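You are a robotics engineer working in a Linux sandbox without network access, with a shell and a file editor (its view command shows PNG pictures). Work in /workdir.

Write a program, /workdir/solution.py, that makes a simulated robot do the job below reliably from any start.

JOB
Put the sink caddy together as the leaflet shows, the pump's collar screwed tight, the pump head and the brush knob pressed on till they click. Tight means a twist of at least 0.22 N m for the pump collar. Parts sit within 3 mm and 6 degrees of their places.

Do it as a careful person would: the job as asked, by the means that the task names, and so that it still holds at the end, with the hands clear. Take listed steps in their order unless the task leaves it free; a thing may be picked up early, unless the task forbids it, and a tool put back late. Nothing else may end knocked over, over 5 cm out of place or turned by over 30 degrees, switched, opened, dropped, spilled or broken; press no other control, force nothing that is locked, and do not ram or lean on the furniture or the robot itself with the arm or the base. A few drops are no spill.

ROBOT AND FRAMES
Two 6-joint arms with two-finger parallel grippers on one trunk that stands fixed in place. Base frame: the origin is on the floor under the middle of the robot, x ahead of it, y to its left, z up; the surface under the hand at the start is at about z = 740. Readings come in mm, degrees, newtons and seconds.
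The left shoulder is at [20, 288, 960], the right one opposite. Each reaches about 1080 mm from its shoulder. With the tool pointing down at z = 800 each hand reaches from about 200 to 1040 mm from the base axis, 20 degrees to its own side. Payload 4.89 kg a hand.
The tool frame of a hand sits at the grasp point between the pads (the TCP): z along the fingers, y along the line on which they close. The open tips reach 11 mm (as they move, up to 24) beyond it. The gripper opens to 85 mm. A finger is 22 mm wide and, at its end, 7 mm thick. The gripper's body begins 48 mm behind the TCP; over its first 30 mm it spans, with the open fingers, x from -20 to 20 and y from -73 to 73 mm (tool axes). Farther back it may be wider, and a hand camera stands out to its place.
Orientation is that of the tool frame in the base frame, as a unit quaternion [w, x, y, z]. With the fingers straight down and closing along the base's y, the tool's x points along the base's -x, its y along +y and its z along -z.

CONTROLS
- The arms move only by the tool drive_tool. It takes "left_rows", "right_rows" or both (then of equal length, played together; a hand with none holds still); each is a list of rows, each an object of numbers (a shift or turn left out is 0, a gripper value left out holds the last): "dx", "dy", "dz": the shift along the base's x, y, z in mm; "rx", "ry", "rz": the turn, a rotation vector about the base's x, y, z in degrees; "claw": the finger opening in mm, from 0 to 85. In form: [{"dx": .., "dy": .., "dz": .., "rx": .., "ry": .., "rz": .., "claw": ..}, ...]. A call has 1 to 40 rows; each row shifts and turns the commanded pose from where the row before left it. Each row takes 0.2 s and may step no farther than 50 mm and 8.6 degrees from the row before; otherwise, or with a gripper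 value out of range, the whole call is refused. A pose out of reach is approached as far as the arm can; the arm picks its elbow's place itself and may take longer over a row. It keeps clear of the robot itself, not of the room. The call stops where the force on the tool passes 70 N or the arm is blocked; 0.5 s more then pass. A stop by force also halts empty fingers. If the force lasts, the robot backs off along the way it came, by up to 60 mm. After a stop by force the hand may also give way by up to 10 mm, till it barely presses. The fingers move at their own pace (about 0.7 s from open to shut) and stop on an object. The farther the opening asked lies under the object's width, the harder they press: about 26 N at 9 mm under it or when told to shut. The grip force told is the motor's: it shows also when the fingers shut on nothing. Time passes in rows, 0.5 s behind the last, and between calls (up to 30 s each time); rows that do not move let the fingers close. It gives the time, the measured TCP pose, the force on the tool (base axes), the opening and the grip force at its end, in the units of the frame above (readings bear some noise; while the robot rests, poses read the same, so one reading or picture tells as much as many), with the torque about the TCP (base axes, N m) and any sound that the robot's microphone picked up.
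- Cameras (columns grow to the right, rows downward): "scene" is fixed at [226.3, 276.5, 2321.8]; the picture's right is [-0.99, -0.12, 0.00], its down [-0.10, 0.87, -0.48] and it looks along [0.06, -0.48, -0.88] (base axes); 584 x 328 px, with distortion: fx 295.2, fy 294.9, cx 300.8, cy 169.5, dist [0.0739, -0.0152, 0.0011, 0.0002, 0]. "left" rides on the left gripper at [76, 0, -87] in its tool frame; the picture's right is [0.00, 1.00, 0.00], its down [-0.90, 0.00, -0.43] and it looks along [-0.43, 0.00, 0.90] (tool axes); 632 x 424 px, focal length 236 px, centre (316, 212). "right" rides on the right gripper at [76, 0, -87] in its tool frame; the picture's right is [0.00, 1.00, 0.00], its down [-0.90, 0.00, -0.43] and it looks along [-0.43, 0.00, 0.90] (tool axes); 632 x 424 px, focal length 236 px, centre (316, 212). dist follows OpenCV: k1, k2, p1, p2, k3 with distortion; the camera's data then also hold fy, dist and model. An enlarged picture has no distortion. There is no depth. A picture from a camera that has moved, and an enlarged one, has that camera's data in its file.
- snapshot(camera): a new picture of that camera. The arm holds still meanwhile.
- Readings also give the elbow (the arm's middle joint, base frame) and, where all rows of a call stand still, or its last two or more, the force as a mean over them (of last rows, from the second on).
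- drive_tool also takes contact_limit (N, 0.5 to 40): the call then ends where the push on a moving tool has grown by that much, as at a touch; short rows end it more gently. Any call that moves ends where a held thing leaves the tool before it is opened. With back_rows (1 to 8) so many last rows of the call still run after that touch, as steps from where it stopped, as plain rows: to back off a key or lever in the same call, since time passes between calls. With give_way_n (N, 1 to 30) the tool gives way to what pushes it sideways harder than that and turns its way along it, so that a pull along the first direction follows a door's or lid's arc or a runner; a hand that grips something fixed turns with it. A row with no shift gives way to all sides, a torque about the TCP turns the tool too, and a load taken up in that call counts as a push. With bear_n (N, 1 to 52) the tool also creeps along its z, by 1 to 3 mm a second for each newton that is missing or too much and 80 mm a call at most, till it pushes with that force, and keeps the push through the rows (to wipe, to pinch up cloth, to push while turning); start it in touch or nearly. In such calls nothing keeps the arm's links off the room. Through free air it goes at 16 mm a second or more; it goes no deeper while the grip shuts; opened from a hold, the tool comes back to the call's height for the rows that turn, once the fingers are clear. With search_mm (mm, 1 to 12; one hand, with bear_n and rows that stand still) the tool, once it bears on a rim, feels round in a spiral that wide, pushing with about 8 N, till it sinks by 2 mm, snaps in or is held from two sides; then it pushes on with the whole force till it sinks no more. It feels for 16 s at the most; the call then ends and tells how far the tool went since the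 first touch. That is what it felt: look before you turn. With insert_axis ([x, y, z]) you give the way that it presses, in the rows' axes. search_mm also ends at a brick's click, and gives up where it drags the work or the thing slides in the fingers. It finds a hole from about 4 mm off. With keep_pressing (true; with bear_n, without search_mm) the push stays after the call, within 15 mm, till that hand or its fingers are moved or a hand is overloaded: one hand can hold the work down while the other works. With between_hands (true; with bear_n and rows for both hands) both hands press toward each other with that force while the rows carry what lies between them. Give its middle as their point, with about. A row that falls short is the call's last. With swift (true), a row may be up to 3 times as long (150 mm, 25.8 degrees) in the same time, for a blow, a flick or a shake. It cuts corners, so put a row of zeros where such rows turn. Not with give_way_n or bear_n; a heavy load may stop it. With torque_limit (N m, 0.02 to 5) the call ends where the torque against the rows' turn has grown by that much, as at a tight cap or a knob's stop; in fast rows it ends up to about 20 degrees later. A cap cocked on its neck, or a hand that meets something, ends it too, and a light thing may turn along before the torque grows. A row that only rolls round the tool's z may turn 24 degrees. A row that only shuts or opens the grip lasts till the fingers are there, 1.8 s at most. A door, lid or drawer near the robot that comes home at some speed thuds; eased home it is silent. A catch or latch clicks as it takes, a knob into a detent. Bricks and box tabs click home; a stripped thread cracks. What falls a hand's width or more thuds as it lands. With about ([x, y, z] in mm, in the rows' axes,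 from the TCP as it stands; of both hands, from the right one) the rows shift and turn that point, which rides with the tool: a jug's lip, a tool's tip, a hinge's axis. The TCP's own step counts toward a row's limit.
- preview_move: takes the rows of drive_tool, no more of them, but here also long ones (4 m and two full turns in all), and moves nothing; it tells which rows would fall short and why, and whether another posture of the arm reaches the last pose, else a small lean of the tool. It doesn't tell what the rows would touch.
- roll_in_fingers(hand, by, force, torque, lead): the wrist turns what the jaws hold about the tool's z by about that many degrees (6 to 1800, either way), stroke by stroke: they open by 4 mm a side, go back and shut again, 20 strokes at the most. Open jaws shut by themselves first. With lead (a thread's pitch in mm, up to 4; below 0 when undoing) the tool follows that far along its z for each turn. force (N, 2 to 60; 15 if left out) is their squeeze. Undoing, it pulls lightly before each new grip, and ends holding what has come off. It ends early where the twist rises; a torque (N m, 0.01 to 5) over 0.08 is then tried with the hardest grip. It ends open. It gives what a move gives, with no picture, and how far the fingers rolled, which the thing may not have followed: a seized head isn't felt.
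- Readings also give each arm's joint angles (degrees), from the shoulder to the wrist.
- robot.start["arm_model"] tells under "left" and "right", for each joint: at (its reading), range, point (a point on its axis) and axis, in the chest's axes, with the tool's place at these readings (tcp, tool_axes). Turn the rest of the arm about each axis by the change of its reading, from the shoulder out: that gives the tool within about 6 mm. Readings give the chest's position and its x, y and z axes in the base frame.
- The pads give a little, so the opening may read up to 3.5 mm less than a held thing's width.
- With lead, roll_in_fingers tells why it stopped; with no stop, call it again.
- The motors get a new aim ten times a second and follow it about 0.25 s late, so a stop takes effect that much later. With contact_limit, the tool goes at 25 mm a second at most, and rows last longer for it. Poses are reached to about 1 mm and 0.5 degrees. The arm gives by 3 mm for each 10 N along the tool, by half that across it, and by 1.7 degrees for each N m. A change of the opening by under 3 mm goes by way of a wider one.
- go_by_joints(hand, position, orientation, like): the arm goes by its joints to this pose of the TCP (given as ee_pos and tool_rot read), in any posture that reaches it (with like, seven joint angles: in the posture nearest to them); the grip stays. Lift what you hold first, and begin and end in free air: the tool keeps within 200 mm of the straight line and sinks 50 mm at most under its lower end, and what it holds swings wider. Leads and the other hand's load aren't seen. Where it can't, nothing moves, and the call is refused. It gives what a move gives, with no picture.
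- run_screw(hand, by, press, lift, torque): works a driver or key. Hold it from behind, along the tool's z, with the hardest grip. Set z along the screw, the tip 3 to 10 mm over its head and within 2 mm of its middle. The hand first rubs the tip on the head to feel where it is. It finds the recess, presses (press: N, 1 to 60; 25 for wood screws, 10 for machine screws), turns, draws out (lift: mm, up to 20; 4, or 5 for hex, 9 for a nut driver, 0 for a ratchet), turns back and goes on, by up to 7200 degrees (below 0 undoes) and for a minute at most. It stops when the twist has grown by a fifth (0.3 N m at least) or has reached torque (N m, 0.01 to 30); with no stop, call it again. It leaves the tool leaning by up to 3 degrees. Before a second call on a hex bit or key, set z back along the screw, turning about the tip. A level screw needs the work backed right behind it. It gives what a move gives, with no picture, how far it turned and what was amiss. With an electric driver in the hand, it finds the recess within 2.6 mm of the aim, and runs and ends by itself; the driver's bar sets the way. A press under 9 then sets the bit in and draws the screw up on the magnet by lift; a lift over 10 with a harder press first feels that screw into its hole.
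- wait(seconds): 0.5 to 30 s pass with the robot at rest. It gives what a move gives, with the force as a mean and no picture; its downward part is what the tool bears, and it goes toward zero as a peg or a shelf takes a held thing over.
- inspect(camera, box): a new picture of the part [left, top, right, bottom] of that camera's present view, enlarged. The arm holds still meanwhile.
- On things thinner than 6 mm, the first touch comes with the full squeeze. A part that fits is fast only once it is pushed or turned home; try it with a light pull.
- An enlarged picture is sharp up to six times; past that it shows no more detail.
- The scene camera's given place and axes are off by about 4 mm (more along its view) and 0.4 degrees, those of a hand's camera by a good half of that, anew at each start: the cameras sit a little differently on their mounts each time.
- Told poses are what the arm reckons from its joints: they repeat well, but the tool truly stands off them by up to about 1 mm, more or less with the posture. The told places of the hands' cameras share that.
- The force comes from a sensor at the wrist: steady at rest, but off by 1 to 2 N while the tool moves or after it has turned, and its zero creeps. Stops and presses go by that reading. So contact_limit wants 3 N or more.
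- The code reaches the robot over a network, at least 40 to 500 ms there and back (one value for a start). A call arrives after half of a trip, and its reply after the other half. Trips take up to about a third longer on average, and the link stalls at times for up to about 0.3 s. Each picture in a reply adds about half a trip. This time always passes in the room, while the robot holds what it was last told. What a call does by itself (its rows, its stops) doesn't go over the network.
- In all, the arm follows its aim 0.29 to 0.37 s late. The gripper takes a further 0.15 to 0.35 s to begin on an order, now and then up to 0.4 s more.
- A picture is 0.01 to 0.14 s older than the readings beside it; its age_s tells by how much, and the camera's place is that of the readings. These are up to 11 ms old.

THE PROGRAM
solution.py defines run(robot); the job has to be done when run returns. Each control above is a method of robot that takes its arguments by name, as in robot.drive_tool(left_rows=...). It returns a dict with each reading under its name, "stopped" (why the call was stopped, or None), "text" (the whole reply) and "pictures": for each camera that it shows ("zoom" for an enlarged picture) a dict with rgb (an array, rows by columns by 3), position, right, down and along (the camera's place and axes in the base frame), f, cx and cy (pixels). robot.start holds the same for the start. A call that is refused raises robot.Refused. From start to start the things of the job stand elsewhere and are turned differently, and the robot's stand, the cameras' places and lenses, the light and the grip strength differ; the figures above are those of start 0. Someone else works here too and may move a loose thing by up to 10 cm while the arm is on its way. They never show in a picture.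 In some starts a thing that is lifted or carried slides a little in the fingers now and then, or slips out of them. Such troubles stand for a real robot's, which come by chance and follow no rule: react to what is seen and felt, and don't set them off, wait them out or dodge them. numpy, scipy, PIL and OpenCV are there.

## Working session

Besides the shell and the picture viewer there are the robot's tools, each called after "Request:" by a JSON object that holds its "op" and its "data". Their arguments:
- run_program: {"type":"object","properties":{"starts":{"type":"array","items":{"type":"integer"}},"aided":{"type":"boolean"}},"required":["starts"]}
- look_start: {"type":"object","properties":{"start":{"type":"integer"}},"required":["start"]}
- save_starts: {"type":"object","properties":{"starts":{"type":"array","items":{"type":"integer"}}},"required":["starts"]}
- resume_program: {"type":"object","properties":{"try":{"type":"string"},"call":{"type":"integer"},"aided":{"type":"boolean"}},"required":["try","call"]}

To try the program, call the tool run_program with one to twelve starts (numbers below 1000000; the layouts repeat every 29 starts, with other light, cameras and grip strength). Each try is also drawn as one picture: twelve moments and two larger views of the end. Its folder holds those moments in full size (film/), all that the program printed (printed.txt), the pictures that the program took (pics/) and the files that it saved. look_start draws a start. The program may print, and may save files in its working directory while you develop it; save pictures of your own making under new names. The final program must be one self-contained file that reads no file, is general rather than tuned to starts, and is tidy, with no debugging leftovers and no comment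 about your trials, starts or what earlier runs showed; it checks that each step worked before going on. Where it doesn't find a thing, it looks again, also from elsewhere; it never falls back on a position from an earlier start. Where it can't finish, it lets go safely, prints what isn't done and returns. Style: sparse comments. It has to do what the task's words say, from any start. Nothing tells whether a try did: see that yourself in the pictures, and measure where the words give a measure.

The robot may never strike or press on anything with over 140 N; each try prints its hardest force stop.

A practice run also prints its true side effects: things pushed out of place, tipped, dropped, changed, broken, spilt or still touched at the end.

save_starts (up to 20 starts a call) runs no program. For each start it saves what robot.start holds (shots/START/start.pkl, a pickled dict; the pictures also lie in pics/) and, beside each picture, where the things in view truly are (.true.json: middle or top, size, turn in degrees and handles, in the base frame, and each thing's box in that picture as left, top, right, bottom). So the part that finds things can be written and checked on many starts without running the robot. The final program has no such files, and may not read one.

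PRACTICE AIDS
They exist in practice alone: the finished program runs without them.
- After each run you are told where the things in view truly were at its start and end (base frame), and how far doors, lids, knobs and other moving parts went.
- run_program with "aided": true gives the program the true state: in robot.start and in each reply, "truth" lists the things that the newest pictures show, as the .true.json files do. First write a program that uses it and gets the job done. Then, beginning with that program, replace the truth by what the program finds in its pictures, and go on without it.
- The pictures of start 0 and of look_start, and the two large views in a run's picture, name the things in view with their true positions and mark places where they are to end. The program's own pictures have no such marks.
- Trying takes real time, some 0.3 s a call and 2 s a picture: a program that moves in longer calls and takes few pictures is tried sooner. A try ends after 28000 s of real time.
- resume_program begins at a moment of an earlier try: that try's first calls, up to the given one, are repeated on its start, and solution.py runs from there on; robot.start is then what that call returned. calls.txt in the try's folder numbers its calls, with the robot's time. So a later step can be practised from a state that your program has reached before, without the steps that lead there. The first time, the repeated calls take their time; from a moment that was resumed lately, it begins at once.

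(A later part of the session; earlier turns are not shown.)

```bash
cd /workdir && cat src/b_parts.py src/g_scene.py src/g_scene2.py src/e_fit.py
```

```text
# ---------------------------------------------------------------- the parts

SHAPES = {
    'caddy': Shape([block(120, 41.8, 0, 3.4, seen=False), block(120, 41.8, 3.4, 31.4)],
                   [rim(27.1, 27.1, 0, 31.4, (-83.1, 0)), bore(29.2, 31.4, at=(-12, 0)),
                    rim(41.2, 33.2, 0, 31.4, (73.1, 0))],
                   [block(27.1, 27.1, 11, 200, at=(-83.1, 0)), lathe((29.2, 11), (29.2, 200), at=(-12, 0)),
                    block(41.2, 33.2, 11, 200, at=(73.1, 0))]),
    'rack': Shape([block(54.8, 59.8, 0, 21.5), lathe((8, 21.5), (8, 60), at=(25, 30)),
                   block(2.5, 24, 22, 36, at=(18.7, -30), seen=False),
                   block(2.5, 24, 22, 36, at=(31.3, -30), seen=False)],
                  [bore(7, 21.5, at=(-27.5, y)) for y in (-30, 30)]),
    'bottle': Shape([Solid([(z, 26 - cut, 26 - cut, 5.8 - cut) for z, cut in
                            ((0, 4), (4, 0), (82.8, 0), (85.5, 0.7), (87.4, 2.7), (88.2, 5.3))]),
                     lathe((13.8, 88.2), (13.8, 107.5), (13.3, 108))], [bore(10.35, 107.85)]),
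    'seal': Shape([lathe((13.55, 0), (14.25, 0.25), (14.25, 7.3), (13.4, 8))], [bore(11.03, 8)]),
    'barrel': Shape([lathe((3.1, 0), (3.1, 47), (9.85, 52.5), (9.85, 100)),
                     lathe((14.15, 100), (14.15, 103.5), (13.65, 104))],
                    [bore(7.9, 104), bore(6.7, 102.8), bore(6.7, 55)], [lathe((6.9, 50), (6.9, 200))]),
    'spring': Shape([lathe((5.55, 0), (5.55, 33.5))]),
    'piston': Shape([lathe((5.5, 0), (6.25, 0.8), (6.25, 14)), lathe((4.5, 14), (4.5, 49), (3.5, 50))]),
    'collar': Shape([lathe((18.3, 0), (18.3, 26.3), (18, 26.4), (18, 29))],
                    [bore(18.05, 29), bore(6, 29), bore(18.1, 0, facing=-Z), bore(15, 0, facing=-Z)]),
    'head': Shape([lathe((13, 0), (13, 19.8), (10.8, 22)),
                   Solid([(z, 4.5 - cut, 14 - cut, 0) for z, cut in ((13.6, 1.2), (14.8, 0), (19, 0), (20.2, 1.2))],
                         at=(0, -26))]),
    'cup': Shape([lathe((26.9, 0), (27.85, 0.9), (27.85, 36.2))], [bore(27.75, 36.2), bore(25.8, 36.2)],
                 [lathe((25.8, 4), (25.8, 200))]),
    'brush': Shape([lathe((21.5, 0), (21.5, 23.5), seen=False),
                    lathe((21.5, 23.5), (22.55, 24.5), (22.55, 43.3), (19.5, 46.5)),
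                    lathe((6, 46.5), (6, 57), (4.7, 58.4))]),
    'knob': Shape([lathe((13, 0), (12, 14), (18, 22.7), (18, 36.6), (16.4, 40.4), (10, 44.5), (3, 46))]),
    'grid': Shape([block(39.9, 31.8, 0, 3), block(38, 29, 3, 6.4, seen=False),
                   block(1.6, 26, 3, 32, at=(6.4, 0)), block(1.6, 26, 3, 32, at=(-6.4, 0))],
                  [rim(1.6, 26, 0, 32, (x, 0)) for x in (-6.4, 6.4)]
                  + [rim(13.1, 1.5, 0, 6.4, (x, y)) for x in (-24.5, 24.5) for y in (-27, 0, 27)]),
    'fin': Shape([Solid([(z, 2.9, b, 0) for z, b in
                         ((0, 29.7), (59.6, 29.7), (65.3, 28.6), (70.2, 25.3), (73.5, 20.4), (74.6, 14.7))])]),
}


class Fitting:
    """How a part goes in: on which parent and where, and how it may be held and laid down.

    entry: height over the seat where it meets the parent; drop: height from which it may be let go;
    period: turn about its axis after which it looks the same, 0 if round;
    holds: level, width and heading of each line on which the fingers may close;
    rests: tilts in which it can stay on the table.
    """

    def __init__(self, parent, seat, entry, drop, holds, rests=(0, 90), period=0, reversible=False, snaps=False):
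        self.parent, self.seat, self.entry, self.drop, self.holds = parent, np.array(seat, float), entry, drop, holds
        self.rests, self.period, self.reversible, self.snaps = rests, period, reversible, snaps


STEPS = {
    'bottle': Fitting('caddy', (-83.1, 0, 11), 21, 0, [(70, 52, 90), (50, 52, 90)], period=90),
    'seal': Fitting('bottle', (0, 0, 108), 0, 0, [(5.2, 28, 90)], reversible=True),
    'barrel': Fitting('bottle', (0, 0, 16), 100, 46, [(102, 28, 90), (84, 19, 90), (70, 19, 90)], (84, 180)),
    'spring': Fitting('barrel', (0, 0, 55), 49, 38, [(27, 11.1, 90)], reversible=True),
    'piston': Fitting('barrel', (0, 0, 89), 15, 0, [(40, 9, 90), (31, 9, 90)], (0, 93)),
    'collar': Fitting('barrel', (0, 0, 87), 52, 0, [(16, 36.5, 90)], (0, 90, 180)),
    'head': Fitting('piston', (0, 0, 39), 11, 0, [(12, 26, a) for a in (0, 180, 20, -20, 160, 200)],
                    (0, 90, 180), period=360, snaps=True),
    'cup': Fitting('caddy', (-12, 0, 11), 21, 6, [(29.5, 56, 90), (18, 56, 90)], (0, 90, 180)),
    'brush': Fitting('cup', (0, 0, 4), 32, 6, [(37, 45, 90), (53, 12, 90)]),
    'knob': Fitting('brush', (0, 0, 46), 12, 0, [(29.5, 35.5, 90)], (0, 90, 77), snaps=True),
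    'grid': Fitting('caddy', (73.1, 0, 11), 21, 6, [(22, 16, 0), (27, 52, 90)], (0, 90, 138, 180), period=180),
    'fin': Fitting('grid', (0, 0, 3), 29, 6, [(60, 5.8, 0), (48, 60, 90)], (90,), period=180),
}


# ---------------------------------------------------------------- what stands where

CELL, ROOMY = 8.0, 30.0
GROUND = np.stack(np.meshgrid(np.arange(0, 1500, CELL), np.arange(-1000, 1000, CELL), TABLE, indexing='ij'), -1)[:, :, 0]


def filled_hull(cells):
    mask = np.zeros(GROUND.shape[:2], np.uint8)
    return cv2.fillConvexPoly(mask, cv2.convexHull(np.int32(cells[:, ::-1])), 1) > 0


def distance_to(mask):
    return np.minimum(cv2.distanceTransform(np.uint8(~mask), cv2.DIST_L2, cv2.DIST_MASK_PRECISE), 999) * CELL


def cell_of(P, grid):
    index = np.rint((P - GROUND[0, 0]) / CELL).astype(int)[..., :grid.ndim]
    return grid[tuple(np.moveaxis(np.clip(index, 0, np.array(grid.shape) - 1), -1, 0))]


class Scene:
    def __init__(self):
        self.poses = {}
        self.inland = self.field = None

    def bare(self, view):
        """At half size, the pixels that show the table or a known part."""
        mask = np.uint8(view.likeness('table', view.rgb(view.pixels(2))) > 0.5)
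        for name, pose in self.poses.items():
            mask |= view.cover(pose.apply(SHAPES[name].corners))
        return cv2.morphologyEx(mask, cv2.MORPH_OPEN, np.ones((3, 3))) * view.unhidden

    def apart(self, name, pose, views):
        """From 0 to 1, how far a part on the table has only bare table and known parts round it in the pictures."""
        corners, shares = pose.apply(SHAPES[name].corners), []
        if name not in STEPS or corners[:, 2].min() > TABLE + 8 or not views:
            return 1
        for view in views:
            hull = view.cover(corners)
            ring = cv2.dilate(hull, None, iterations=int(3 * view.f / length(pose.p - view.camera.p)) + 1) > hull
            shares.append(self.bare(view)[ring].sum() / (view.unhidden[ring].sum() + 1))
        return min(np.mean(shares) + 0.1, 1)

    def map(self, views):
        """Finds the table, and the room that walls and things other than the parts may fill."""
        masks = [self.bare(view) for view in views]

        def seen_through(P):
            return np.any([sample(mask, view.project(P) / 2) > 230 for view, mask in zip(views, masks)], 0)

        free = seen_through(GROUND)
        labels, count = ndimage.label(ndimage.binary_dilation(ndimage.binary_opening(free), iterations=3))
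        if not count:
            raise Trouble('no table in sight')
        cells = np.argwhere(free & (labels == np.bincount(labels.ravel())[1:].argmax() + 1))
        table = filled_hull(cells)
        self.inland = distance_to(~table) - distance_to(table)

        levels = np.arange(0, 400, CELL, np.float32)
        height = np.zeros(table.shape)
        taken = table & ~free
        clear = seen_through(GROUND[taken][:, None] + levels[:, None] * Z)
        height[taken] = np.where(clear.any(1), levels[clear.argmax(1)], levels[-1])
        height = np.minimum(height, np.minimum(30 + 2 * distance_to(free), 270))

        own = (np.array([(x, y) for x in (0, 480) for y in (-560, 560)]) - GROUND[0, 0, :2]) / CELL
        height += np.minimum(0.8 * distance_to(filled_hull(np.r_[cells, own])), 270)
        depths = {a: GROUND[table] @ turn(Z, a) @ X for a in range(-60, 61)}
        square = max(depths, key=lambda a: (depths[a] < depths[a].min() + 2 * CELL).sum())
        for a in {square - 90, square, square + 90} & set(depths):
            height[GROUND @ turn(Z, a) @ X > depths[a].max()] = np.inf
        across = np.stack([distance_to(level < height) for level in levels])
        self.field = np.stack([np.hypot(across[k::-1], levels[:k + 1, None, None]).min(0) - CELL / 2
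                               for k in range(len(levels))], -1)

    def gap_to_parts(self, P, radius, ignore=()):
        radius = np.broadcast_to(radius, P.shape[:-1])
        gap = np.full(radius.shape, ROOMY)
        low = P[..., 2] - radius < TABLE + 180 + ROOMY
        P, radius, least = P[low], radius[low], gap[low]
        for name, pose in self.poses.items():
            if name not in ignore:
                corners = pose.apply(SHAPES[name].corners)
                near = np.flatnonzero(P[:, 2] - radius < corners[:, 2].max() + least)
                outside = length(P[near] - np.clip(P[near], corners.min(0), corners.max(0)))
                near = near[outside - radius[near] < np.maximum(least[near], 0.1)]
                least[near] = np.minimum(least[near], SHAPES[name].distance(pose.local(P[near])) - radius[near])
        gap[low] = least
        return gap

    def gap(self, P, radius, ignore=()):
        """The room between balls and everything else, up to ROOMY."""
        fixed = np.minimum(P[..., 2] - TABLE, cell_of(P, self.field))
        return np.minimum(fixed - radius, self.gap_to_parts(P, radius, ignore))

    def open_ground(self, ignore):
        """For each cell of the table, how far the nearest thing or edge is."""
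        room = np.minimum(self.inland - 25, self.field[..., 0])
        for name, pose in self.poses.items():
            if name != ignore:
                outline_cells = (pose.apply(SHAPES[name].corners) - GROUND[0, 0])[:, :2] / CELL
                room = np.minimum(room, distance_to(filled_hull(np.rint(outline_cells))))
        return room


def resting(name, R, middle, level=TABLE):
    """The pose in which a part, so turned, rests on that level with its middle over the given point."""
    shape = SHAPES[name]
    p = middle - R @ shape.bulk
    return Pose((p[0], p[1], level - (shape.corners @ R[2]).min()), R)


def best_views(views, name, pose, others):
    """Up to four views that show a place well, and from different sides."""
    P, chosen = pose.apply(thinned(SHAPES[name].skin, 12)), []
    value = {view: in_sight(view, P, name, others).mean() / length(view.camera.p - pose.p) for view in views}
    while len(chosen) < 4 and max(value.values()) > 1 / 1500:
        chosen.append(max(value, key=value.get))
        for view in views:
            value[view] *= min(angle(view.camera.p - pose.p, chosen[-1].camera.p - pose.p) / 30, 1)
    return chosen


def colour_evidence(view, name, others):
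    """At half size: where a picture has the part's colour, and where it shows neither the hand nor another part;
    and the same two for a part that lies apart, which has the table round it."""
    rgb = view.rgb(view.pixels(2))
    valid, clear = view.unhidden.copy(), view.unhidden.copy()
    for other, pose in others.items():
        inside = view.cover(pose.apply(SHAPES[other].corners)) > 0
        if inside.any():
            valid[inside], clear[inside] = valid[inside] * (1 - view.likeness(other, rgb[inside])), 0
    like, strange = view.likeness(name, rgb), 1 - view.likeness('table', rgb)
    return np.uint8(np.dstack([like * clear, clear, like * valid, valid])), np.uint8(strange * clear)


def sightings(scene, name, views, expected):
    """Fits of a part to the spots that have its colour, in rounds from the usual ways to rest to the odd ones."""
    shape, step = SHAPES[name], STEPS.get(name)
    others = {other: pose for other, pose in scene.poses.items() if other != name}
    evidence = {view: colour_evidence(view, name, others) for view in views}
    table, kit = GROUND[scene.inland > 0], np.mean([(780, 0, TABLE)] + [pose.p for pose in others.values()], 0)
    axes = [np.arange(table[:, k].min(), table[:, k].max(), 4) for k in (0, 1)]
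    rests = step.rests if step else [0]

    def summed(layer, P, among):
        return sum(np.float32(sample(evidence[view][layer], view.project(P) / 2)) for view in among)

    for (rise, apart), tilt in product(((0, True), (22, False), (0, False), (10, False), (32, False)), rests):
        extent = np.ptp(shape.corners @ turn(Y, tilt).T, axis=0)
        P = lattice(*axes, TABLE + rise + 0.7 * extent[2]).reshape(len(axes[0]), -1, 3)
        sums = summed(0, P, views)
        value = sums[..., 0] / (sums[..., 1] + 200) if apart else sums[..., 2] / (sums[..., 3] + 200)
        value *= scene.gap_to_parts(P, 2, [name]) > 0
        value -= ndimage.grey_opening(value, int(extent[:2].min() / 2.6) + 4)
        value = ndimage.gaussian_filter(value, np.sqrt(extent[0] * extent[1]) / 14) * (cell_of(P, scene.inland) > 12)
        if not apart:
            value *= scene.gap_to_parts(P * [1, 1, 0] + (TABLE + rise - 6) * Z, 0, [name]) < min(shape.radius, 25)
        peaks = (value == ndimage.maximum_filter(value, 5)) & (value > 0.04)
        clutter = ndimage.gaussian_filter(summed(1, P, views) / (sums[..., 1] + 200), 5 + shape.radius / 4)
        value *= (1 - clutter) ** 3 / (1 + (length(P - kit) / 480) ** 6)
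        period = 360 if tilt % 180 or not step else step.period
        reach, loose = 3 + shape.radius / 4, 1.0 * (not apart)
        spread = reach, reach, 0.5 + 6 * loose, 0, (2 + 16 * loose) * (tilt % 180 > 0), 17 * (period > 0)
        found = []
        for spot in P[peaks][np.argsort(-value[peaks])[:7]]:
            guesses = [resting(name, turn(Z, yaw) @ turn(Y, tilt), spot, TABLE + rise)
                       for yaw in range(0, period or 1, 30)]
            seen_from = best_views(views, name, guesses[0], others)
            quality, pose = fit(name, guesses, seen_from, others, spread)
            if not step:
                turns = [pose @ Pose(R=turn(Z, yaw)) for yaw in range(0, 360, 90)]
                quality, pose = best_of(fit(name, [guess], seen_from, others, spread) for guess in turns)
            skin = pose.apply(shape.skin)
            if quality and np.quantile(scene.gap_to_parts(skin, 0, [name]), 0.15) > -2:
                unexplained = summed(0, skin, seen_from)[:, 3].mean() / 255 / max(len(seen_from), 2)
                quality *= scene.apart(name, pose, seen_from) * min(0.65 + 0.5 * unexplained, 1)
                quality -= 0.05 * (not apart or tilt != rests[0]) + max(length(pose.p - kit) - 550, 0) / 1000
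                found.append((quality - 0.07 * (expected is not None and length(pose.p - expected.p) > 160), pose))
                if found[-1][0] > 0.6:
                    break
        yield found


# ---------------------------------------------------------------- fitting a part to pictures

def thinned(items, count):
    return items[np.linspace(0, len(items) - 1, min(count, len(items))).astype(int)]


def in_sight(view, P, name, others):
    shown = view.shows(P)
    for other, pose in {**others, **view.held}.items():
        if other != name and shown.any():
            shown[shown] = ~SHAPES[other].hides(pose.local(P[shown]), pose.local(view.camera.p))
    return shown


@lru_cache(8)
def wiry(view, size):
    """The view, repainted white where it has detail finer than size pixels: a coil then looks solid."""
    disc = cv2.getStructuringElement(cv2.MORPH_ELLIPSE, (size, size))
    high, low = (cv2.morphologyEx(view.image, way, disc) / np.float32(256) for way in (cv2.MORPH_CLOSE, cv2.MORPH_OPEN))
    detail = contrast(high, low)
    detail = cv2.GaussianBlur(np.clip((detail - 1.5 * np.median(detail)) / 60, 0, 1), (0, 0), size / 25)
    painted = copy(view)
    painted.image = np.uint16(256 * ([100, 112, 100] + detail[..., None] * [60, 48, 60]))
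    painted.reference = tints(np.float32([100, 112, 100]))
    return painted


class Sight:
    """What one picture should show of a part in a given pose: edges, and points of its skin."""

    def __init__(self, view, name, pose, others, count):
        shape = SHAPES[name]
        self.view, self.name = view, name
        index, skin = shape.visible_edges(pose.local(view.camera.p)), thinned(shape.skin, 48)
        full = shape.lengths[index].sum()
        index = thinned(index, count)
        shown = in_sight(view, pose.apply(np.r_[shape.points[index], skin]), name, others)
        self.lengths = (shape.lengths[index] * full / shape.lengths[index].sum())[shown[:len(index)]]
        self.share = self.lengths.sum() / full
        self.skin, index = skin[shown[len(index):]], index[shown[:len(index)]]
        self.points = shape.points[index]
        self.edges = Edges(view, pose.apply(self.points), shape.tangents[index] @ pose.R.T,
                           shape.normals[index].sum(1) @ pose.R.T)

    def colour(self, poses):
        rgb = self.view.rgb(self.view.project(poses.apply(self.skin)))
        return (self.view.likeness(self.name, rgb).sum(-1) + 0.5) / (len(self.skin) + 1)

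    def score(self, poses, gap):
        inner, outer = self.edges.sides(poses.apply(self.points), gap)
        step = contrast(inner, outer)
        fits = step / (step + 25) * (0.25 + self.view.likeness(self.name, inner))
        return np.average(fits, -1, self.lengths) + 0.5 * self.colour(poses)


def sights(views, name, pose, others, count):
    if name == 'spring':
        middle = pose.apply(SHAPES[name].middle)
        views = views + [wiry(view, min(int(5.5 * view.f / length(middle - view.camera.p)), 70) | 1) for view in views]
    found = [Sight(view, name, pose, others, count) for view in views]
    return [sight for sight in found if sight.share > 0.12 or sight.lengths.sum() > 70]


def search(name, pose, frame, views, others, spread, scales):
    """The best of many poses scattered round a guess, in ever narrower rounds."""
    seen, best = sights(views, name, pose, others, 80), 0
    for scale in scales if seen else ():
        poses = nudged(pose, SCATTER * spread * scale, frame)
        gap = np.clip(scale * spread[0] / 4, 0.8, 1.2 + SHAPES[name].radius / 30)
        scores = np.average([sight.score(poses, gap) for sight in seen], 0, [sight.share for sight in seen])
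        best, pose, frame = scores.max(), poses[scores.argmax()], poses[scores.argmax()] @ pose.inv() @ frame
    return best, pose, frame


def refine(name, guess, frame, views, others, spread):
    """Lays the part's edges on those in the pictures; gives the quality of the fit, from 0 to 1, and the pose."""
    total, pose = np.zeros(6), guess
    for reach in (2.8, 1.4):
        seen = sights(views, name, pose, others, 300)
        if not seen:
            return 0, guess
        terms = [sight.edges.terms(frame, reach, sight.lengths / 20) for sight in seen]
        move, support = settle(*map(np.concatenate, zip(*terms)), np.divide(spread, 2), total, reach)
        total += move
        pose = nudged(guess, total, frame)
    colours = np.array([sight.colour(pose) for sight in seen]).reshape(2 if name == 'spring' else 1, -1)
    return support * min(*2 * colours.mean(1), 1), pose


def best_of(fits):
    return max(fits, key=lambda entry: entry[0], default=(0, None))


def level_frame(name, pose):
    return Pose(pose.apply(SHAPES[name].bulk), turn(Z, heading(pose.axis)))


def fit(name, guesses, views, others, spread, frame=None):
    """Quality and pose of a part that lies off one of the guesses by at most spread: three shifts, three turns."""
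    spread = np.array(spread, float)
    found = [(0, guess, level_frame(name, guess) if frame is None else frame) for guess in guesses]
    for keep, scales in ((None, [1]), (4, [0.6, 0.35]), (2, [0.25, 0.12])):
        found = sorted(found, key=lambda entry: -entry[0])[:keep]
        found = [search(name, pose, axes, views, others, spread, scales) for _, pose, axes in found]
    return best_of(refine(name, pose, axes, views, others, spread) for _, pose, axes in found)


def flipped(name):
    return Pose(SHAPES[name].height * Z, turn(Y, 180))


def track(name, pose, views, others):
    """Fits a resting part anew; a tilt or a wider move has to fit clearly better to be believed."""
    upright = abs(pose.axis[2]) > 0.99
    if upright:
        pose = pose.turned(align(pose.axis, np.sign(pose.axis[2]) * Z), pose.apply(SHAPES[name].bulk))
    pitch, yaw = 0 if upright else 4, 0 if upright and name in STEPS and not STEPS[name].period else 5
    ways_up = [pose, pose @ flipped(name)] if name in ('collar', 'cup') else [pose]
    quality, pose = best_of(fit(name, [guess], views, others, (4, 4, 2, 0, pitch, yaw)) for guess in ways_up)
    for spread in ((11, 11, 11, 0, 2 * pitch, 3 * yaw), (4, 4, 4, 14, 14, yaw)):
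        if quality < 0.72:
            better, other = fit(name, [pose], views, others, spread)
            if better > quality + 0.08:
                quality, pose = better, other
    return quality, pose


def track_held(name, pose, view, others):
    """Fits a part in the fingers, where it may have slid and swung about the line between the pads."""
    frame = view.tool.back(8 - tip_reach(view.opening))
    roll = 10 if name == 'head' else 0.4
    rock = 0.4 + roll * (1 - abs(frame.axis @ pose.axis))
    firm = refine(name, pose, frame, [view], others, (1, 0.8, 0.7, rock, 0.4, roll))
    loose = [refine(name, firm[1], frame, [view], others, (3, 0.8, 3, 2, 5, max(roll, 2))),
             fit(name, [pose], [view], others, (8, 0.8, 10, 2, 16, max(roll, 2)), frame)]
    slides = [length(slid.apply(SHAPES[name].skin) - pose.apply(SHAPES[name].skin)).mean() for _, slid in loose]
    return best_of([firm] + [(quality - min(0.06 + 0.016 * way, 0.18), slid) for (quality, slid), way in zip(loose, slides)])
```

```bash
cd /workdir && cat src/d_view.py src/c_hand.py; cat devlog.py; cat sm.sh lg.sh sub.py build.sh
```

```text
# ---------------------------------------------------------------- pictures

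# Ranges of greenness, warmth and brightness, counted from those of the table.
COLOURS = {
    'table': ((-0.05, 0.06), (-0.14, 0.17), (-1.3, 0.6)),
    'caddy': ((-0.15, -0.07), (-0.08, 0.17), (-0.7, 1)),
    'rack': ((-0.12, -0.02), (0.2, 0.6), (-0.8, 0.5)),
    'bottle': ((-0.2, 0.25), (0.62, 2.2), (-2, 0)),
    'seal': ((-0.8, -0.27), (0.5, 1.4), (-1.7, 0.2)),
    'barrel': ((-0.15, -0.06), (-0.15, 0.18), (-0.65, 1)),
    'spring': ((-0.16, -0.035), (-0.15, 0.14), (-0.9, 0.7)),
    'piston': ((-0.24, 0), (-1.3, -0.35), (-1.3, 0.3)),
    'collar': ((-0.24, -0.07), (-0.15, 0.29), (-0.95, 0.9)),
    'head': ((-0.18, -0.01), (-0.12, 0.08), (-1.8, -0.25)),
    'cup': ((-0.19, -0.06), (-0.15, 0.14), (-1.1, 0.9)),
    'brush': ((-0.12, -0.02), (0.24, 0.58), (-0.9, 0.5)),
    'knob': ((-0.2, -0.07), (0.26, 0.56), (-1.5, -0.3)),
    'grid': ((-0.17, -0.07), (-0.26, 0.01), (-1.9, -0.3)),
    'fin': ((0.035, 0.26), (-0.7, 0.1), (-1.3, 0.1)),
}
SCATTER = np.r_[np.zeros((1, 6)), np.random.default_rng(0).uniform(-1, 1, (199, 6))]


def tints(rgb):
    """Greenness, warmth and brightness on a log scale; the first two hardly change in a shadow."""
    return np.log(rgb + 12) @ np.float32([[-1 / 2, 1, 1 / 3], [1, 0, 1 / 3], [-1 / 2, -1, 1 / 3]])


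def sample(image, uv, border=cv2.BORDER_CONSTANT):
    flat = uv.reshape(-1, 2).astype(np.float32)
    grid = np.pad(flat, ((0, -len(flat) % 512 or 512), (0, 0))).reshape(-1, 512, 2)
    values = cv2.remap(image, grid, None, cv2.INTER_LINEAR, borderMode=border)
    return values.reshape(-1, *image.shape[2:])[:len(flat)].reshape(uv.shape[:-1] + image.shape[2:])


def contrast(a, b):
    return 24 * length(np.sqrt(a + 20) - np.sqrt(b + 20))


class View:
    def __init__(self, picture, tool, mount, opening, usual_tint=None):
        self.image = cv2.GaussianBlur(np.ascontiguousarray(picture['rgb'], np.uint16) * 256, (0, 0), 0.8)
        self.f, self.centre = picture['f'], np.array([picture['cx'], picture['cy']]) - 0.5
        self.size = np.array(self.image.shape[1::-1])
        self.tool, self.camera, self.opening, self.held = tool, tool @ mount, opening, {}
        tint = tints(self.rgb(self.pixels(6)))
        green = (abs(tint[..., 0] - 0.14) < 0.07) & (abs(tint[..., 1] - 0.12) < 0.3) & (tint[..., 2] > 4.2)
        self.table_tint = np.median(tint[green], 0) if green.mean() > 0.06 else None
        self.reference = np.float32(next(t for t in (self.table_tint, usual_tint, (0.12, 0.13, 5)) if t is not None))

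    def pixels(self, step):
        return np.stack(np.meshgrid(*(np.arange(0.0, n, step) for n in self.size)), -1)

    def project(self, P):
        q = self.camera.local(P)
        return q[..., :2] / np.maximum(q[..., 2:], 1) * self.f + self.centre

    def shows(self, P):
        uv = self.project(P)
        shown = (uv > 3).all(1) & (uv < self.size - 4).all(1)
        shown[shown] = ~hand_hides(self.tool.local(P[shown]), self.opening)
        return shown

    @cached_property
    def unhidden(self):
        """A mask, at half size, of what the hand leaves in sight."""
        uv = self.pixels(8) + 3.5
        rays = np.c_[(uv.reshape(-1, 2) - self.centre) / self.f, np.ones(uv.size // 2)]
        shown = np.uint8(255 * self.shows(self.camera.apply(500 * rays))).reshape(uv.shape[:2])
        return cv2.erode(cv2.resize(shown, tuple(self.size // 2), interpolation=cv2.INTER_NEAREST), None)

    def cover(self, P):
        """A mask, at half size, of the hull of the points P."""
        mask = np.zeros_like(self.unhidden)
        if self.camera.local(P)[:, 2].min() > 30:
            cv2.fillConvexPoly(mask, cv2.convexHull(np.int32(self.project(P) / 2 + 0.5)), 1)
        return cv2.dilate(mask, np.ones((5, 5)))

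    def rgb(self, uv):
        return sample(self.image, uv, cv2.BORDER_REPLICATE) / np.float32(256)

    def likeness(self, name, rgb):
        """How well colours fit that of the named thing, from 0 to 1."""
        tint, (low, high) = tints(rgb) - self.reference, np.float32(COLOURS[name]).T
        inside = np.minimum(tint - low, high - tint) / np.float32([0.025, 0.1, 0.2])
        return np.clip(np.minimum(np.minimum(inside[..., 0], inside[..., 1]), inside[..., 2]) + 0.5, 0, 1)

    def steps(self, uv, normal, reach):
        """The strongest steps of colour across each point: their offsets in pixels, and their strengths."""
        s = np.arange(-np.ceil(reach) - 2, np.ceil(reach) + 3)
        line = uv[:, None] + s[:, None] * normal[:, None]
        beside = (normal[:, ::-1] * [1, -1])[:, None]
        profile = sum(self.rgb(line + k * beside) for k in (-1, 0, 1)) / 3
        slope = contrast(profile[:, 2:], profile[:, :-2])
        a, b, c = slope[:, :-2], slope[:, 1:-1], slope[:, 2:]
        offset = s[2:-2] + np.clip(0.5 * (a - c) / np.minimum(a - 2 * b + c, -1e-6), -1, 1)
        strength = ((b >= a) & (b > c)) * b ** 2 / (b ** 2 + 10 ** 2) * (0.7 + 0.3 * b / (b.max(1)[:, None] + 1e-6))
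        best = np.argsort(-strength, 1)[:, :5]
        return np.take_along_axis(offset, best, 1), np.take_along_axis(strength, best, 1)


class Edges:
    """Model edges in a picture: their places, outward normals, and pixels moved across per mm of shift."""

    def __init__(self, view, P, tangent, outward):
        self.view, self.P, self.uv = view, P, view.project(P)
        flow = (view.project(P + 0.1 * np.eye(3)[:, None]) - self.uv).transpose(1, 2, 0) / 0.1
        normal = unit(np.einsum('nij,nj->ni', flow, tangent))[:, ::-1] * [1, -1]
        pull = np.einsum('ni,nij->nj', normal, flow)
        sign = np.where((pull * outward).sum(1) < 0, -1, 1)[:, None]
        self.normal, self.pull, self.scale = normal * sign, pull * sign, length(pull)

    def sides(self, P, gap):
        """The colours just inside and just outside the edges, were they at the places P."""
        uv, across = self.view.project(P), self.normal * np.hypot(gap * self.scale, 1)[:, None]
        return self.view.rgb(uv - across), self.view.rgb(uv + across)

    def terms(self, frame, reach, weight):
        J = np.c_[self.pull @ frame.R, np.radians(np.cross(self.P - frame.p, self.pull)) @ frame.R]
        steps = self.view.steps(self.uv, self.normal, reach * np.median(self.scale) + 2)
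        noise = np.hypot(0.8, self.scale * np.maximum(length(self.P - self.view.camera.p) - 220, 0) / 200)
        return J, self.scale, noise, *steps, weight * np.ones(len(J))


def nudged(pose, move, frame):
    R = Rotation.from_rotvec(move[..., 3:] @ frame.R.T, degrees=True).as_matrix()
    return pose.turned(R, frame.p) + move[..., :3] @ frame.R.T


def lattice(*axes):
    return np.stack(np.meshgrid(*axes, indexing='ij'), -1).reshape(-1, len(axes))


def settle(J, scale, noise, offset, strength, weight, spread, start, reach):
    """The small move that best lays the edges on the steps near them, and the support they then have."""
    free = spread > 0
    A, prior = J[:, free], 1 / spread[free] ** 2

    def match(moves, blur):
        sigma = np.hypot(blur * scale, noise)
        gap = offset - (moves @ J.T)[..., None]
        likely = strength * np.exp(-0.5 * (gap / sigma[:, None]) ** 2)
        best = likely.argmax(2)[..., None]
        return *(np.take_along_axis(values, best, 2)[..., 0] for values in (weight[:, None] * likely, gap)), sigma

    moves = SCATTER * np.minimum(2 * spread, reach * scale.mean() / (abs(J).max(0) + 1e-9))
    moves = moves[[0, *np.argsort(-match(moves, reach / 5)[0].sum(1))[:7]]]
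    for blur in np.geomspace(max(reach / 3.5, 0.2), 0.2, 6):
        support, gap, sigma = match(moves, blur)
        weighted = A.T * (support / sigma ** 2)[:, None]
        push = weighted @ gap[..., None] - (prior * (start + moves)[:, free])[..., None]
        moves[:, free] += np.linalg.solve(weighted @ A + np.diag(prior), push)[..., 0]
    support = support.sum(1) / weight.sum()
    best = (support - 0.004 * (start + moves)[:, free] ** 2 @ prior).argmax()
    return moves[best], support[best]


def calibrate(pictures, opening):
    """The camera's pose in the tool's frame, from pictures of the open fingers, and how well they fit."""
    ends = [(PAD_EDGES + [0, opening / 2, 0]) * [1, side, 1] for side in (1, -1)]
    fingers = [(View(picture, Pose(), CAMERA, opening), np.concatenate([np.linspace(a, b, 14) for a, b in lines]),
                np.repeat(unit(lines[:, 1] - lines[:, 0]), 14, 0)) for picture, lines in zip(pictures, ends)]
    spread, sideways, results = np.array([3, 3, 6, 0.3, 0.3, 0.3]), np.arange(-10, 10.1, 0.8), []
    for depth in range(-12, 13, 4):
        shifts = lattice(sideways, sideways, depth)
        steps = [contrast(*Edges(view, P, T, T).sides(P + shifts[:, None] @ CAMERA.R.T, 0.7)) for view, P, T in fingers]
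        total = np.r_[shifts[sum((step / (step + 30)).mean(1) for step in steps).argmax()], 0, 0, 0]
        for reach in (2, 1, 0.4):
            hand = nudged(Pose(), total, CAMERA)
            terms = [Edges(view, hand.apply(P), T, T).terms(CAMERA, reach, 20) for view, P, T in fingers]
            move, support = settle(*map(np.concatenate, zip(*terms)), spread, total, reach)
            total += move
        results.append((nudged(Pose(), total, CAMERA).inv() @ CAMERA, support))
    return max(results, key=lambda result: result[1])


# ---------------------------------------------------------------- the hand

DOWN = np.diag([-1.0, 1, -1])
CAMERA = Pose((76, 0, -87), turn(Y, -25.55) @ turn(Z, 90))
FOCAL, PICTURE = 235.6, np.array([632, 424])
OPEN = 85.0

# Edges of an open finger, y counted from its pad: the target for calibrating the hand's camera.
PAD_EDGES = np.array([[(-10.72, 0, -18), (-10.76, 0, 4)], [(-5, 0, 10.41), (5, 0, 10.41)],
                      [(9.5, 1.5, 9.43), (9.5, 6, 9.43)], [(11, 1.65, -25), (11, 1.63, 5)],
                      [(11, 6.74, -25), (11, 6.68, 5)], [(11, 2.3, -26.78), (11, 6, -26.78)]])


def tip_reach(opening):
    return np.sqrt(57.15 ** 2 - (opening / 2 - 5) ** 2) - 32.7


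@lru_cache(None)
def hand_balls(opening):
    """The hand as rows of x, y, z, radius and the gap to keep round that ball; the pads come first."""
    h, t = opening / 2, tip_reach(opening)
    knuckle, heel = np.array([h + 8.5, t - 45]), np.array([h + 27, t - 52])
    crank = np.array([np.interp(opening, (0, 30, 60, 85), (56, 62, 65, 64)), -66 - 0.28 * opening])
    side = [(x, h + 3.5, t - d, 3.5, 1) for x in (-7.3, 0, 7.3) for d in np.linspace(3.5, 34, 6)]
    side += [(x, h + 10, t - d, 3.5, 1.5) for x in (-4.5, 4.5) for d in np.linspace(10, 36, 5)]
    links = [*np.linspace(knuckle, (12, -81), 5), *np.linspace(heel, crank, 5), (knuckle + heel) / 2]
    side += [(x, y, z, 8, 3) for x in (-9, 9) for y, z in links]
    side += [(0, 12, -69, 21, 3), (0, 30, -86, 21, 3), (0, 48, -84, 12, 3)]
    both = np.repeat(side, 2, 0) * np.tile([[1] * 5, [1, -1, 1, 1, 1]], (len(side), 1))
    rest = [(24 * np.cos(a), 24 * np.sin(a), -114, 16, 4) for a in np.arange(8) * np.pi / 4]
    rest += [(0, 0, z, 41, 8) for z in range(-135, -270, -30)]
    rest += [(-43, y, z, 16, 4) for y in (-6, 6) for z in (-96, -114)]
    rest += [(81, -6, -101, 19, 5), (81, 6, -101, 19, 5), (55, 0, -116, 14, 4)]
    return np.r_[both, rest]


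PAD_BALLS = 36


def hand_hides(P, opening):
    """Which points, given in the tool's frame, the hand hides from its own camera."""
    balls = hand_balls(round(opening))
    balls = balls[balls[:, 2] > -100]
    C, span = balls[:, :3] - CAMERA.p, P - CAMERA.p
    ahead = unit(span) @ C.T
    along = np.minimum(ahead, length(span)[:, None])
    covered = (C * C).sum(1) - 2 * along * ahead + along ** 2 < (balls[:, 3] + 1.5 * balls[:, 4]) ** 2
    between_pads = (abs(P[:, 1]) < opening / 2 - 0.7) & (span[:, 2] > -0.75 * span[:, 0])
    return covered.any(1) & ~between_pads


import pickle, time, resource, builtins
cv2.setNumThreads(1)
NAMES={'sink caddy':'caddy','parts rack':'rack','soap bottle':'bottle','neck seal':'seal','pump barrel':'barrel','pump spring':'spring','pump piston':'piston','pump collar':'collar','pump head':'head','brush cup':'cup','brush head':'brush','brush knob':'knob','drain grid':'grid','sponge fin':'fin'}
class Dev:
    truth={}; n=0; f=open('log.txt','w'); vf=open('views.pkl','wb'); ff=open('fits.pkl','wb'); t=0; calls=0; t0=time.time(); fresh=(); tag='survey'
def log(*a): builtins.print('%d/%.0f'%(Dev.calls,Dev.t),*a,file=Dev.f,flush=True)
def print(*a): log('PRINT',*a)
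np.set_printoptions(precision=1,suppress=True,linewidth=200)
def true_pose(n):
    t=Dev.truth[n]; R=turn(Z,t['yaw'])@turn(Y,t['tilt'])
    return Pose(np.array(t['centre'])-R@SHAPES[n].middle,R)
def err(n,p):
    if n not in Dev.truth or p is None: return ''
    t=Dev.truth[n]; return 'err%s %s tilt %s'%('' if n in Dev.fresh else '(old)',p.apply(SHAPES[n].middle)-t['centre'],t['tilt'])+(' dyaw %.0f'%wrap(p.yaw-t['yaw'],STEPS[n].period) if n in STEPS and STEPS[n].period else '')
def ps(p): return 'None' if p is None else '%s t%.0f y%.0f'%(p.p-TABLE*Z,angle(p.axis,Z),p.yaw)
class Spy:
    def __init__(s,robot): s.r=robot; s.start=robot.start; s.Refused=robot.Refused; s.take(robot.start)
    def take(s,r):
        Dev.t=r.get('time_s',Dev.t)
        if r.get('pictures'):
            new={NAMES[t['name']]:t for t in r.get('truth') or [] if t['name'] in NAMES}
            Dev.truth={**Dev.truth,**new}; Dev.fresh=tuple(new)
        return r
    def __getattr__(s,k):
        def call(**a):
            Dev.calls+=1
            r=s.take(getattr(s.r,k)(**a))
            if r.get('heard') or (r.get('stopped') and 'asked' not in r['stopped']): log('  !',r.get('heard'),str(r.get('stopped'))[:90])
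            return r
        return call
def pp(p): return (np.array(p.p),np.array(p.R))
def hook(owner,name,after=None,before=None):
    f=getattr(owner,name) if owner else globals()[name]
    def g(*a,**k):
        if before: before(*a,**k)
        r=f(*a,**k)
        if after: after(r,*a,**k)
        return r
    setattr(owner,name,g) if owner else globals().__setitem__(name,g)
def _v(v,arm,pic):
    v.id=Dev.n; Dev.n+=1
    pickle.dump(dict(png=cv2.imencode('.png',np.ascontiguousarray(pic['rgb']))[1],f=v.f,cx=pic['cx'],cy=pic['cy'],tool=pp(v.tool),camera=pp(v.camera),opening=v.opening,side=arm.side,truth=Dev.truth,fresh=Dev.fresh,call=Dev.calls,held={arm.holding:pp(v.tool@arm.in_hand)} if arm.holding else {},tag=Dev.tag,poses={n:pp(p) for n,p in Dev.job.poses.items()}),Dev.vf); Dev.vf.flush()
def rec(kind,n,views,q,p): pickle.dump((kind,n,[v.id for v in views],q,pp(p)),Dev.ff); Dev.ff.flush(); return 'v%s q%.2f'%(','.join(str(v.id) for v in views),q)
hook(Arm,'view',_v)
hook(Job,'__init__',lambda r,j,*a:setattr(Dev,'job',j))
hook(Job,'survey',lambda r,j,*a:log('survey',len(r),[round(float(a.calibration),2) for a in j.arms]),lambda j,*a:setattr(Dev,'tag','survey'))
hook(Job,'look',None,lambda j,n,*a:setattr(Dev,'tag',n))
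hook(Job,'look_at_held',None,lambda j,*a:setattr(Dev,'tag','held '+j.arm.holding))
hook(Job,'find',lambda p,j,n,v:log(' find',n,ps(p),err(n,p)))
hook(Job,'advance',None,lambda j,n:log('==',n))
def _pick(j,n,s,g): Dev.tag='pre '+n; log(' pick',n,j.arm.side,'tilt %.0f w%.0f open%.0f cost %.1f'%(angle(s.tool[g].axis,-Z),s.width[g],s.opening[g],s.cost[g]))
hook(Job,'take',None,_pick)
hook(Arm,'grip',lambda r,a,n,w:n!='collar' and abs(a.opening-w)>1 and log(' grip',a.opening))
hook(None,'track',lambda r,n,p,vs,o:log(' track',n,rec('track',n,vs,*r),ps(r[1]),err(n,r[1])))
hook(None,'track_held',lambda r,n,p,v,*a:log(' held',n,rec('held',n,[v],*r),'d',(r[1].p-p.p)@v.tool.R,'r',rotvec(r[1].R@p.R.T)@v.tool.R,err(n,r[1])))
hook(None,'refine',lambda r,*a:setattr(Dev,'last',r))
_ss=Job.shift_seen
def _shift(j,n,v):
    try: return _ss(j,n,v)
    finally: log(' seen',n,rec('seen',n,[v],*Dev.last),Dev.last[1].p-j.poses[n].p)
Job.shift_seen=_shift
def _feel(r,a,pose,force,*x):
    if r or a.holding: log('  feel',force,r,'left',a.pose.p-pose.p,'F',a.force,'foot %.1f'%((a.pose@a.in_hand).p[2]-TABLE) if a.holding else '')
hook(Arm,'feel',_feel)
def _fo(r,a,poses,*x,**k):
    if 'torque_limit' in k and (r or Dev.verbose): log('  turn',len(poses),r,'F',a.force,'M %.2f'%a.moment[2],'z %.1f'%a.pose.p[2])
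Dev.verbose=False
hook(Arm,'follow',_fo)
_t=Job.tighten
def _tighten(j,*a):
    M=[]; rd=j.arm.read
    j.arm.read=lambda r:(rd(r),M.append(round(100*j.arm.moment[2])))
    try: r=_t(j,*a)
    finally: del j.arm.read
    log('  tighten',r,*M); return r
Job.tighten=_tighten
hook(Job,'check',lambda r,j,n:log(' check',n,'OK' if r else 'BAD',j.poses[n].p-j.seat(n).p if n in j.poses else None))
_run=run
def run(robot):
    robot=Spy(robot)
    try: _run(robot)
    except BaseException:
        import traceback; log('CRASH',traceback.format_exc()[-900:]); raise
    finally: log('END real %.0f cpu %.0f MB %.0f views %d'%(time.time()-Dev.t0,time.process_time(),resource.getrusage(0).ru_maxrss/1024,Dev.n))
#!/bin/sh
for d in runs/$1*; do s=${d##*start}; echo "--- $s L$((s%29)) $(grep END $d/log.txt | cut -c1-60)"; grep -E "PRINT|BAD|CRASH|Error|  !" $d/log.txt | grep -v "snap" | sed 's/  */ /g; s/PRINT //' | cut -c1-110 | head -${2:-8}; done
#!/bin/sh
# lg.sh dir [from-pattern] [count]
grep -v " find " $1/log.txt | sed 's/  */ /g; s/\[ /[/g; s/ \]/]/g; s/ tilt 0$//; s/ tilt 0 / /' | cut -c1-${W:-130} | sed -n "/${2:-.}/,\$p" | head -${3:-60}
def sub(f,a,b):
    f='/workdir/src/'+f if '/' not in f else f
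    s=open(f).read(); assert s.count(a)==1,(f,a,s.count(a)); open(f,'w').write(s.replace(a,b))
#!/bin/sh
cd /workdir; if [ "$1" = final ]; then cat src/*.py > solution.py; else cat src/*.py devlog.py $1 > solution.py; fi; python -m py_compile solution.py
```

```bash
cd /workdir && cat src/a_geom.py | sed -n 1,217p; ls runs | tail -30
```

```text
"""Assembles the sink caddy in the order of its leaflet. Lengths are in mm, angles in degrees."""
from collections import Counter
from contextlib import suppress
from copy import copy
from functools import cached_property, lru_cache
from itertools import cycle, product

import cv2
import numpy as np
from scipy import ndimage
from scipy.spatial.transform import Rotation

X, Y, Z = np.eye(3)
TABLE = 740.0


class Trouble(Exception):
    """A step went wrong; it may be tried again."""


# ---------------------------------------------------------------- geometry

def length(v):
    return np.sqrt(np.einsum('...i,...i', v, v))


def unit(v):
    return v / np.maximum(length(v), 1e-9)[..., None]


def turn(axis, degrees):
    return cv2.Rodrigues(unit(np.asarray(axis, float)) * np.radians(degrees))[0]


def rotvec(R):
    return Rotation.from_matrix(R).as_rotvec(degrees=True)


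def angle(a, b):
    return np.degrees(np.arccos(np.clip((unit(a) * unit(b)).sum(-1), -1, 1)))


def align(a, b):
    """The shortest turn that takes direction a to direction b."""
    axis = np.cross(a, b)
    return turn(axis if np.linalg.norm(axis) > 1e-9 else X, angle(a, b))


def heading(v):
    return np.degrees(np.arctan2(v[1], v[0]))


def wrap(degrees, period=360):
    return (degrees + period / 2) % period - period / 2


class Pose:
    """A place and an orientation, or a whole array of them."""

    def __init__(self, p=(0, 0, 0), R=np.eye(3)):
        p, R = np.array(p, float), np.array(R, float)
        many = np.broadcast_shapes(p.shape[:-1], R.shape[:-2])
        self.p, self.R = np.broadcast_to(p, many + (3,)), np.broadcast_to(R, many + (3, 3))

    def __matmul__(self, other):
        return Pose((self.R @ other.p[..., None])[..., 0] + self.p, self.R @ other.R)

    def __add__(self, shift):
        return Pose(self.p + shift, self.R)

    def __getitem__(self, index):
        return Pose(self.p[index], self.R[index])

    def __len__(self):
        return len(self.p)

    def apply(self, points):
        P = np.asarray(points, float)
        return P @ self.R.swapaxes(-1, -2) + (self.p[..., None, :] if P.ndim > 1 else self.p)

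    def local(self, points):
        P = np.asarray(points, float)
        return (P - (self.p[..., None, :] if P.ndim > 1 else self.p)) @ self.R

    def inv(self):
        return Pose(-self.p @ self.R, self.R.T)

    def turned(self, R, about):
        return Pose(R @ (self.p - about) + about, R @ self.R)

    def back(self, distance):
        return self + -distance * self.axis

    @property
    def axis(self):
        return self.R[..., 2]

    @property
    def yaw(self):
        return heading(self.R[:, 0])


def stack(poses):
    return Pose([pose.p for pose in poses], [pose.R for pose in poses])


def outline(a, b, r, steps):
    """Corners of a rectangle with half sizes a, b and corner radius r, anticlockwise."""
    if a == b == r:
        t = (np.arange(4 * steps) + 0.5) * np.pi / 2 / steps
        return r * np.stack([np.cos(t), np.sin(t)], 1)
    t = (np.arange(4)[:, None] + np.linspace(0, 1, steps)).ravel() * np.pi / 2
    signs = np.repeat([[1, 1], [-1, 1], [-1, -1], [1, -1]], steps, 0)
    return signs * [a - r, b - r] + r * np.stack([np.cos(t), np.sin(t)], 1)


class Solid:
    """Rounded rectangles (z, a, b, r) stacked along z."""

    def __init__(self, levels, at=(0, 0), seen=True):
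        self.levels, self.at, self.seen = np.array(levels, float), np.array(at, float), seen
        _, a, b, r = self.levels[0]
        steps = 12 if a == b == r else 5 if r else 1
        self.rings = np.array([np.c_[outline(a, b, r, steps) + at, np.full(4 * steps, z)]
                               for z, a, b, r in self.levels])

    def distance(self, P):
        zs = self.levels[:, 0]
        a, b, r = (np.interp(P[..., 2], zs, self.levels[:, k]) for k in (1, 2, 3))
        u, v = np.abs(P[..., 0] - self.at[0]) - a + r, np.abs(P[..., 1] - self.at[1]) - b + r
        side = np.hypot(np.maximum(u, 0), np.maximum(v, 0)) + np.minimum(np.maximum(u, v), 0) - r
        end = np.maximum(zs[0] - P[..., 2], P[..., 2] - zs[-1])
        return np.hypot(np.maximum(side, 0), np.maximum(end, 0)) + np.minimum(np.maximum(side, end), 0)

    def edges(self):
        """Rows of start, end and the normals of the two faces that meet there."""
        V = self.rings
        W = np.roll(V, -1, 1)
        sides = unit(np.cross(W[1:] - V[:-1], V[1:] - W[:-1]))
        cap = np.broadcast_to(Z, V[:1].shape)
        faces = np.concatenate([-cap, sides, cap])
        around = np.stack([V, W, faces[:-1], faces[1:]], 2)
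        upward = np.stack([V[:-1], V[1:], sides, np.roll(sides, 1, 1)], 2)
        return np.concatenate([around.reshape(-1, 4, 3), upward.reshape(-1, 4, 3)])

    def skin(self, spacing):
        low, high = self.rings.min((0, 1)), self.rings.max((0, 1))
        points = []
        for z in np.linspace(low[2], high[2], int((high[2] - low[2]) / spacing) + 2):
            a, b, r = (np.interp(z, self.levels[:, 0], self.levels[:, k]) for k in (1, 2, 3))
            for k in np.arange(1, 0, -spacing / min(a, b)) if z in (low[2], high[2]) else [1]:
                loop = outline(a * k, b * k, r * k, 5) + self.at
                loop = np.r_[loop, loop[:1]]
                way = np.r_[0, np.cumsum(np.linalg.norm(np.diff(loop, axis=0), axis=1))]
                s = np.linspace(0, way[-1], int(way[-1] / spacing) + 4, endpoint=False)
                points.append(np.c_[np.interp(s, way, loop[:, 0]), np.interp(s, way, loop[:, 1]), 0 * s + z])
        return np.concatenate(points)


def lathe(*profile, **options):
    return Solid([(z, r, r, r) for r, z in profile], **options)


def block(a, b, low, high, **options):
    return Solid([(low, a, b, 0), (high, a, b, 0)], **options)


def rim(a, b, r, z, at=(0, 0), facing=Z):
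    """The edge of a hole in a flat face."""
    loop = outline(a, b, r, 12 if r else 1) + at
    V = np.c_[loop, np.full(len(loop), z)]
    normal = np.broadcast_to(facing, V.shape)
    return np.stack([V, np.roll(V, -1, 0), normal, normal], 1)


def bore(r, z, **options):
    return rim(r, r, r, z, **options)


class Shape:
    def __init__(self, solids, rims=(), hollows=()):
        self.solids, self.hollows = solids, hollows
        corners = np.concatenate([s.rings.reshape(-1, 3) for s in solids])
        self.corners, self.height = corners, corners[:, 2].max()
        self.middle = (corners.min(0) + corners.max(0)) / 2
        self.radius = np.linalg.norm(corners - self.middle, axis=1).max()
        self.skin = np.concatenate([s.skin(np.clip(self.radius / 7, 3, 7)) for s in solids])
        self.bulk = self.skin.mean(0)
        edges = np.concatenate([*rims, *(s.edges() for s in solids if s.seen)])
        drawn = np.arange(len(edges)) < sum(map(len, rims))
        span = edges[:, 1] - edges[:, 0]
        count = np.ceil(length(span) / np.clip(self.radius / 20, 1, 3.5)).astype(int)
        of = np.repeat(np.arange(len(edges)), count)
        along = np.concatenate([(np.arange(n) + 0.5) / max(n, 1) for n in count])
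        self.points = edges[of, 0] + span[of] * along[:, None]
        self.tangents, self.normals, self.drawn = unit(span[of]), edges[of, 2:], drawn[of]
        self.lengths = length(span)[of] / count[of]

    def distance(self, P):
        outer = np.min([solid.distance(P) for solid in self.solids], 0)
        return np.max([outer] + [-hollow.distance(P) for hollow in self.hollows], 0)

    def hides(self, P, eye, depth=0.2):
        """Which of the points P lie behind this shape, seen from the eye."""
        ray = unit(eye - P)
        nearest = ((self.middle - P) * ray).sum(1)
        near = length(P + np.maximum(nearest, 0)[:, None] * ray - self.middle) < self.radius + 3
        if near.any():
            steps = np.linspace(np.maximum(nearest[near] - self.radius, 0.8), nearest[near] + self.radius, 36).T
            near[near] = (self.distance(P[near, None] + steps[..., None] * ray[near, None]) < -depth).any(1)
        return near

    def visible_edges(self, eye):
        facing = np.einsum('nkj,nj->nk', self.normals, eye - self.points) > 0
        border = facing[:, 0] != facing[:, 1]
        index = np.flatnonzero(border | (self.drawn & facing[:, 0]))
        return index[~self.hides(self.points[index], eye)]
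024_start93
024_start96
025_start93
025_start96
026_start100
026_start103
026_start108
026_start109
026_start110
026_start112
026_start87
026_start89
026_start98
026_start99
027_start116
027_start117
027_start118
027_start121
027_start122
027_start130
028_start151
028_start154
028_start156
028_start157
028_start158
028_start160
028_start161
028_start162
028_start166
028_start168
```

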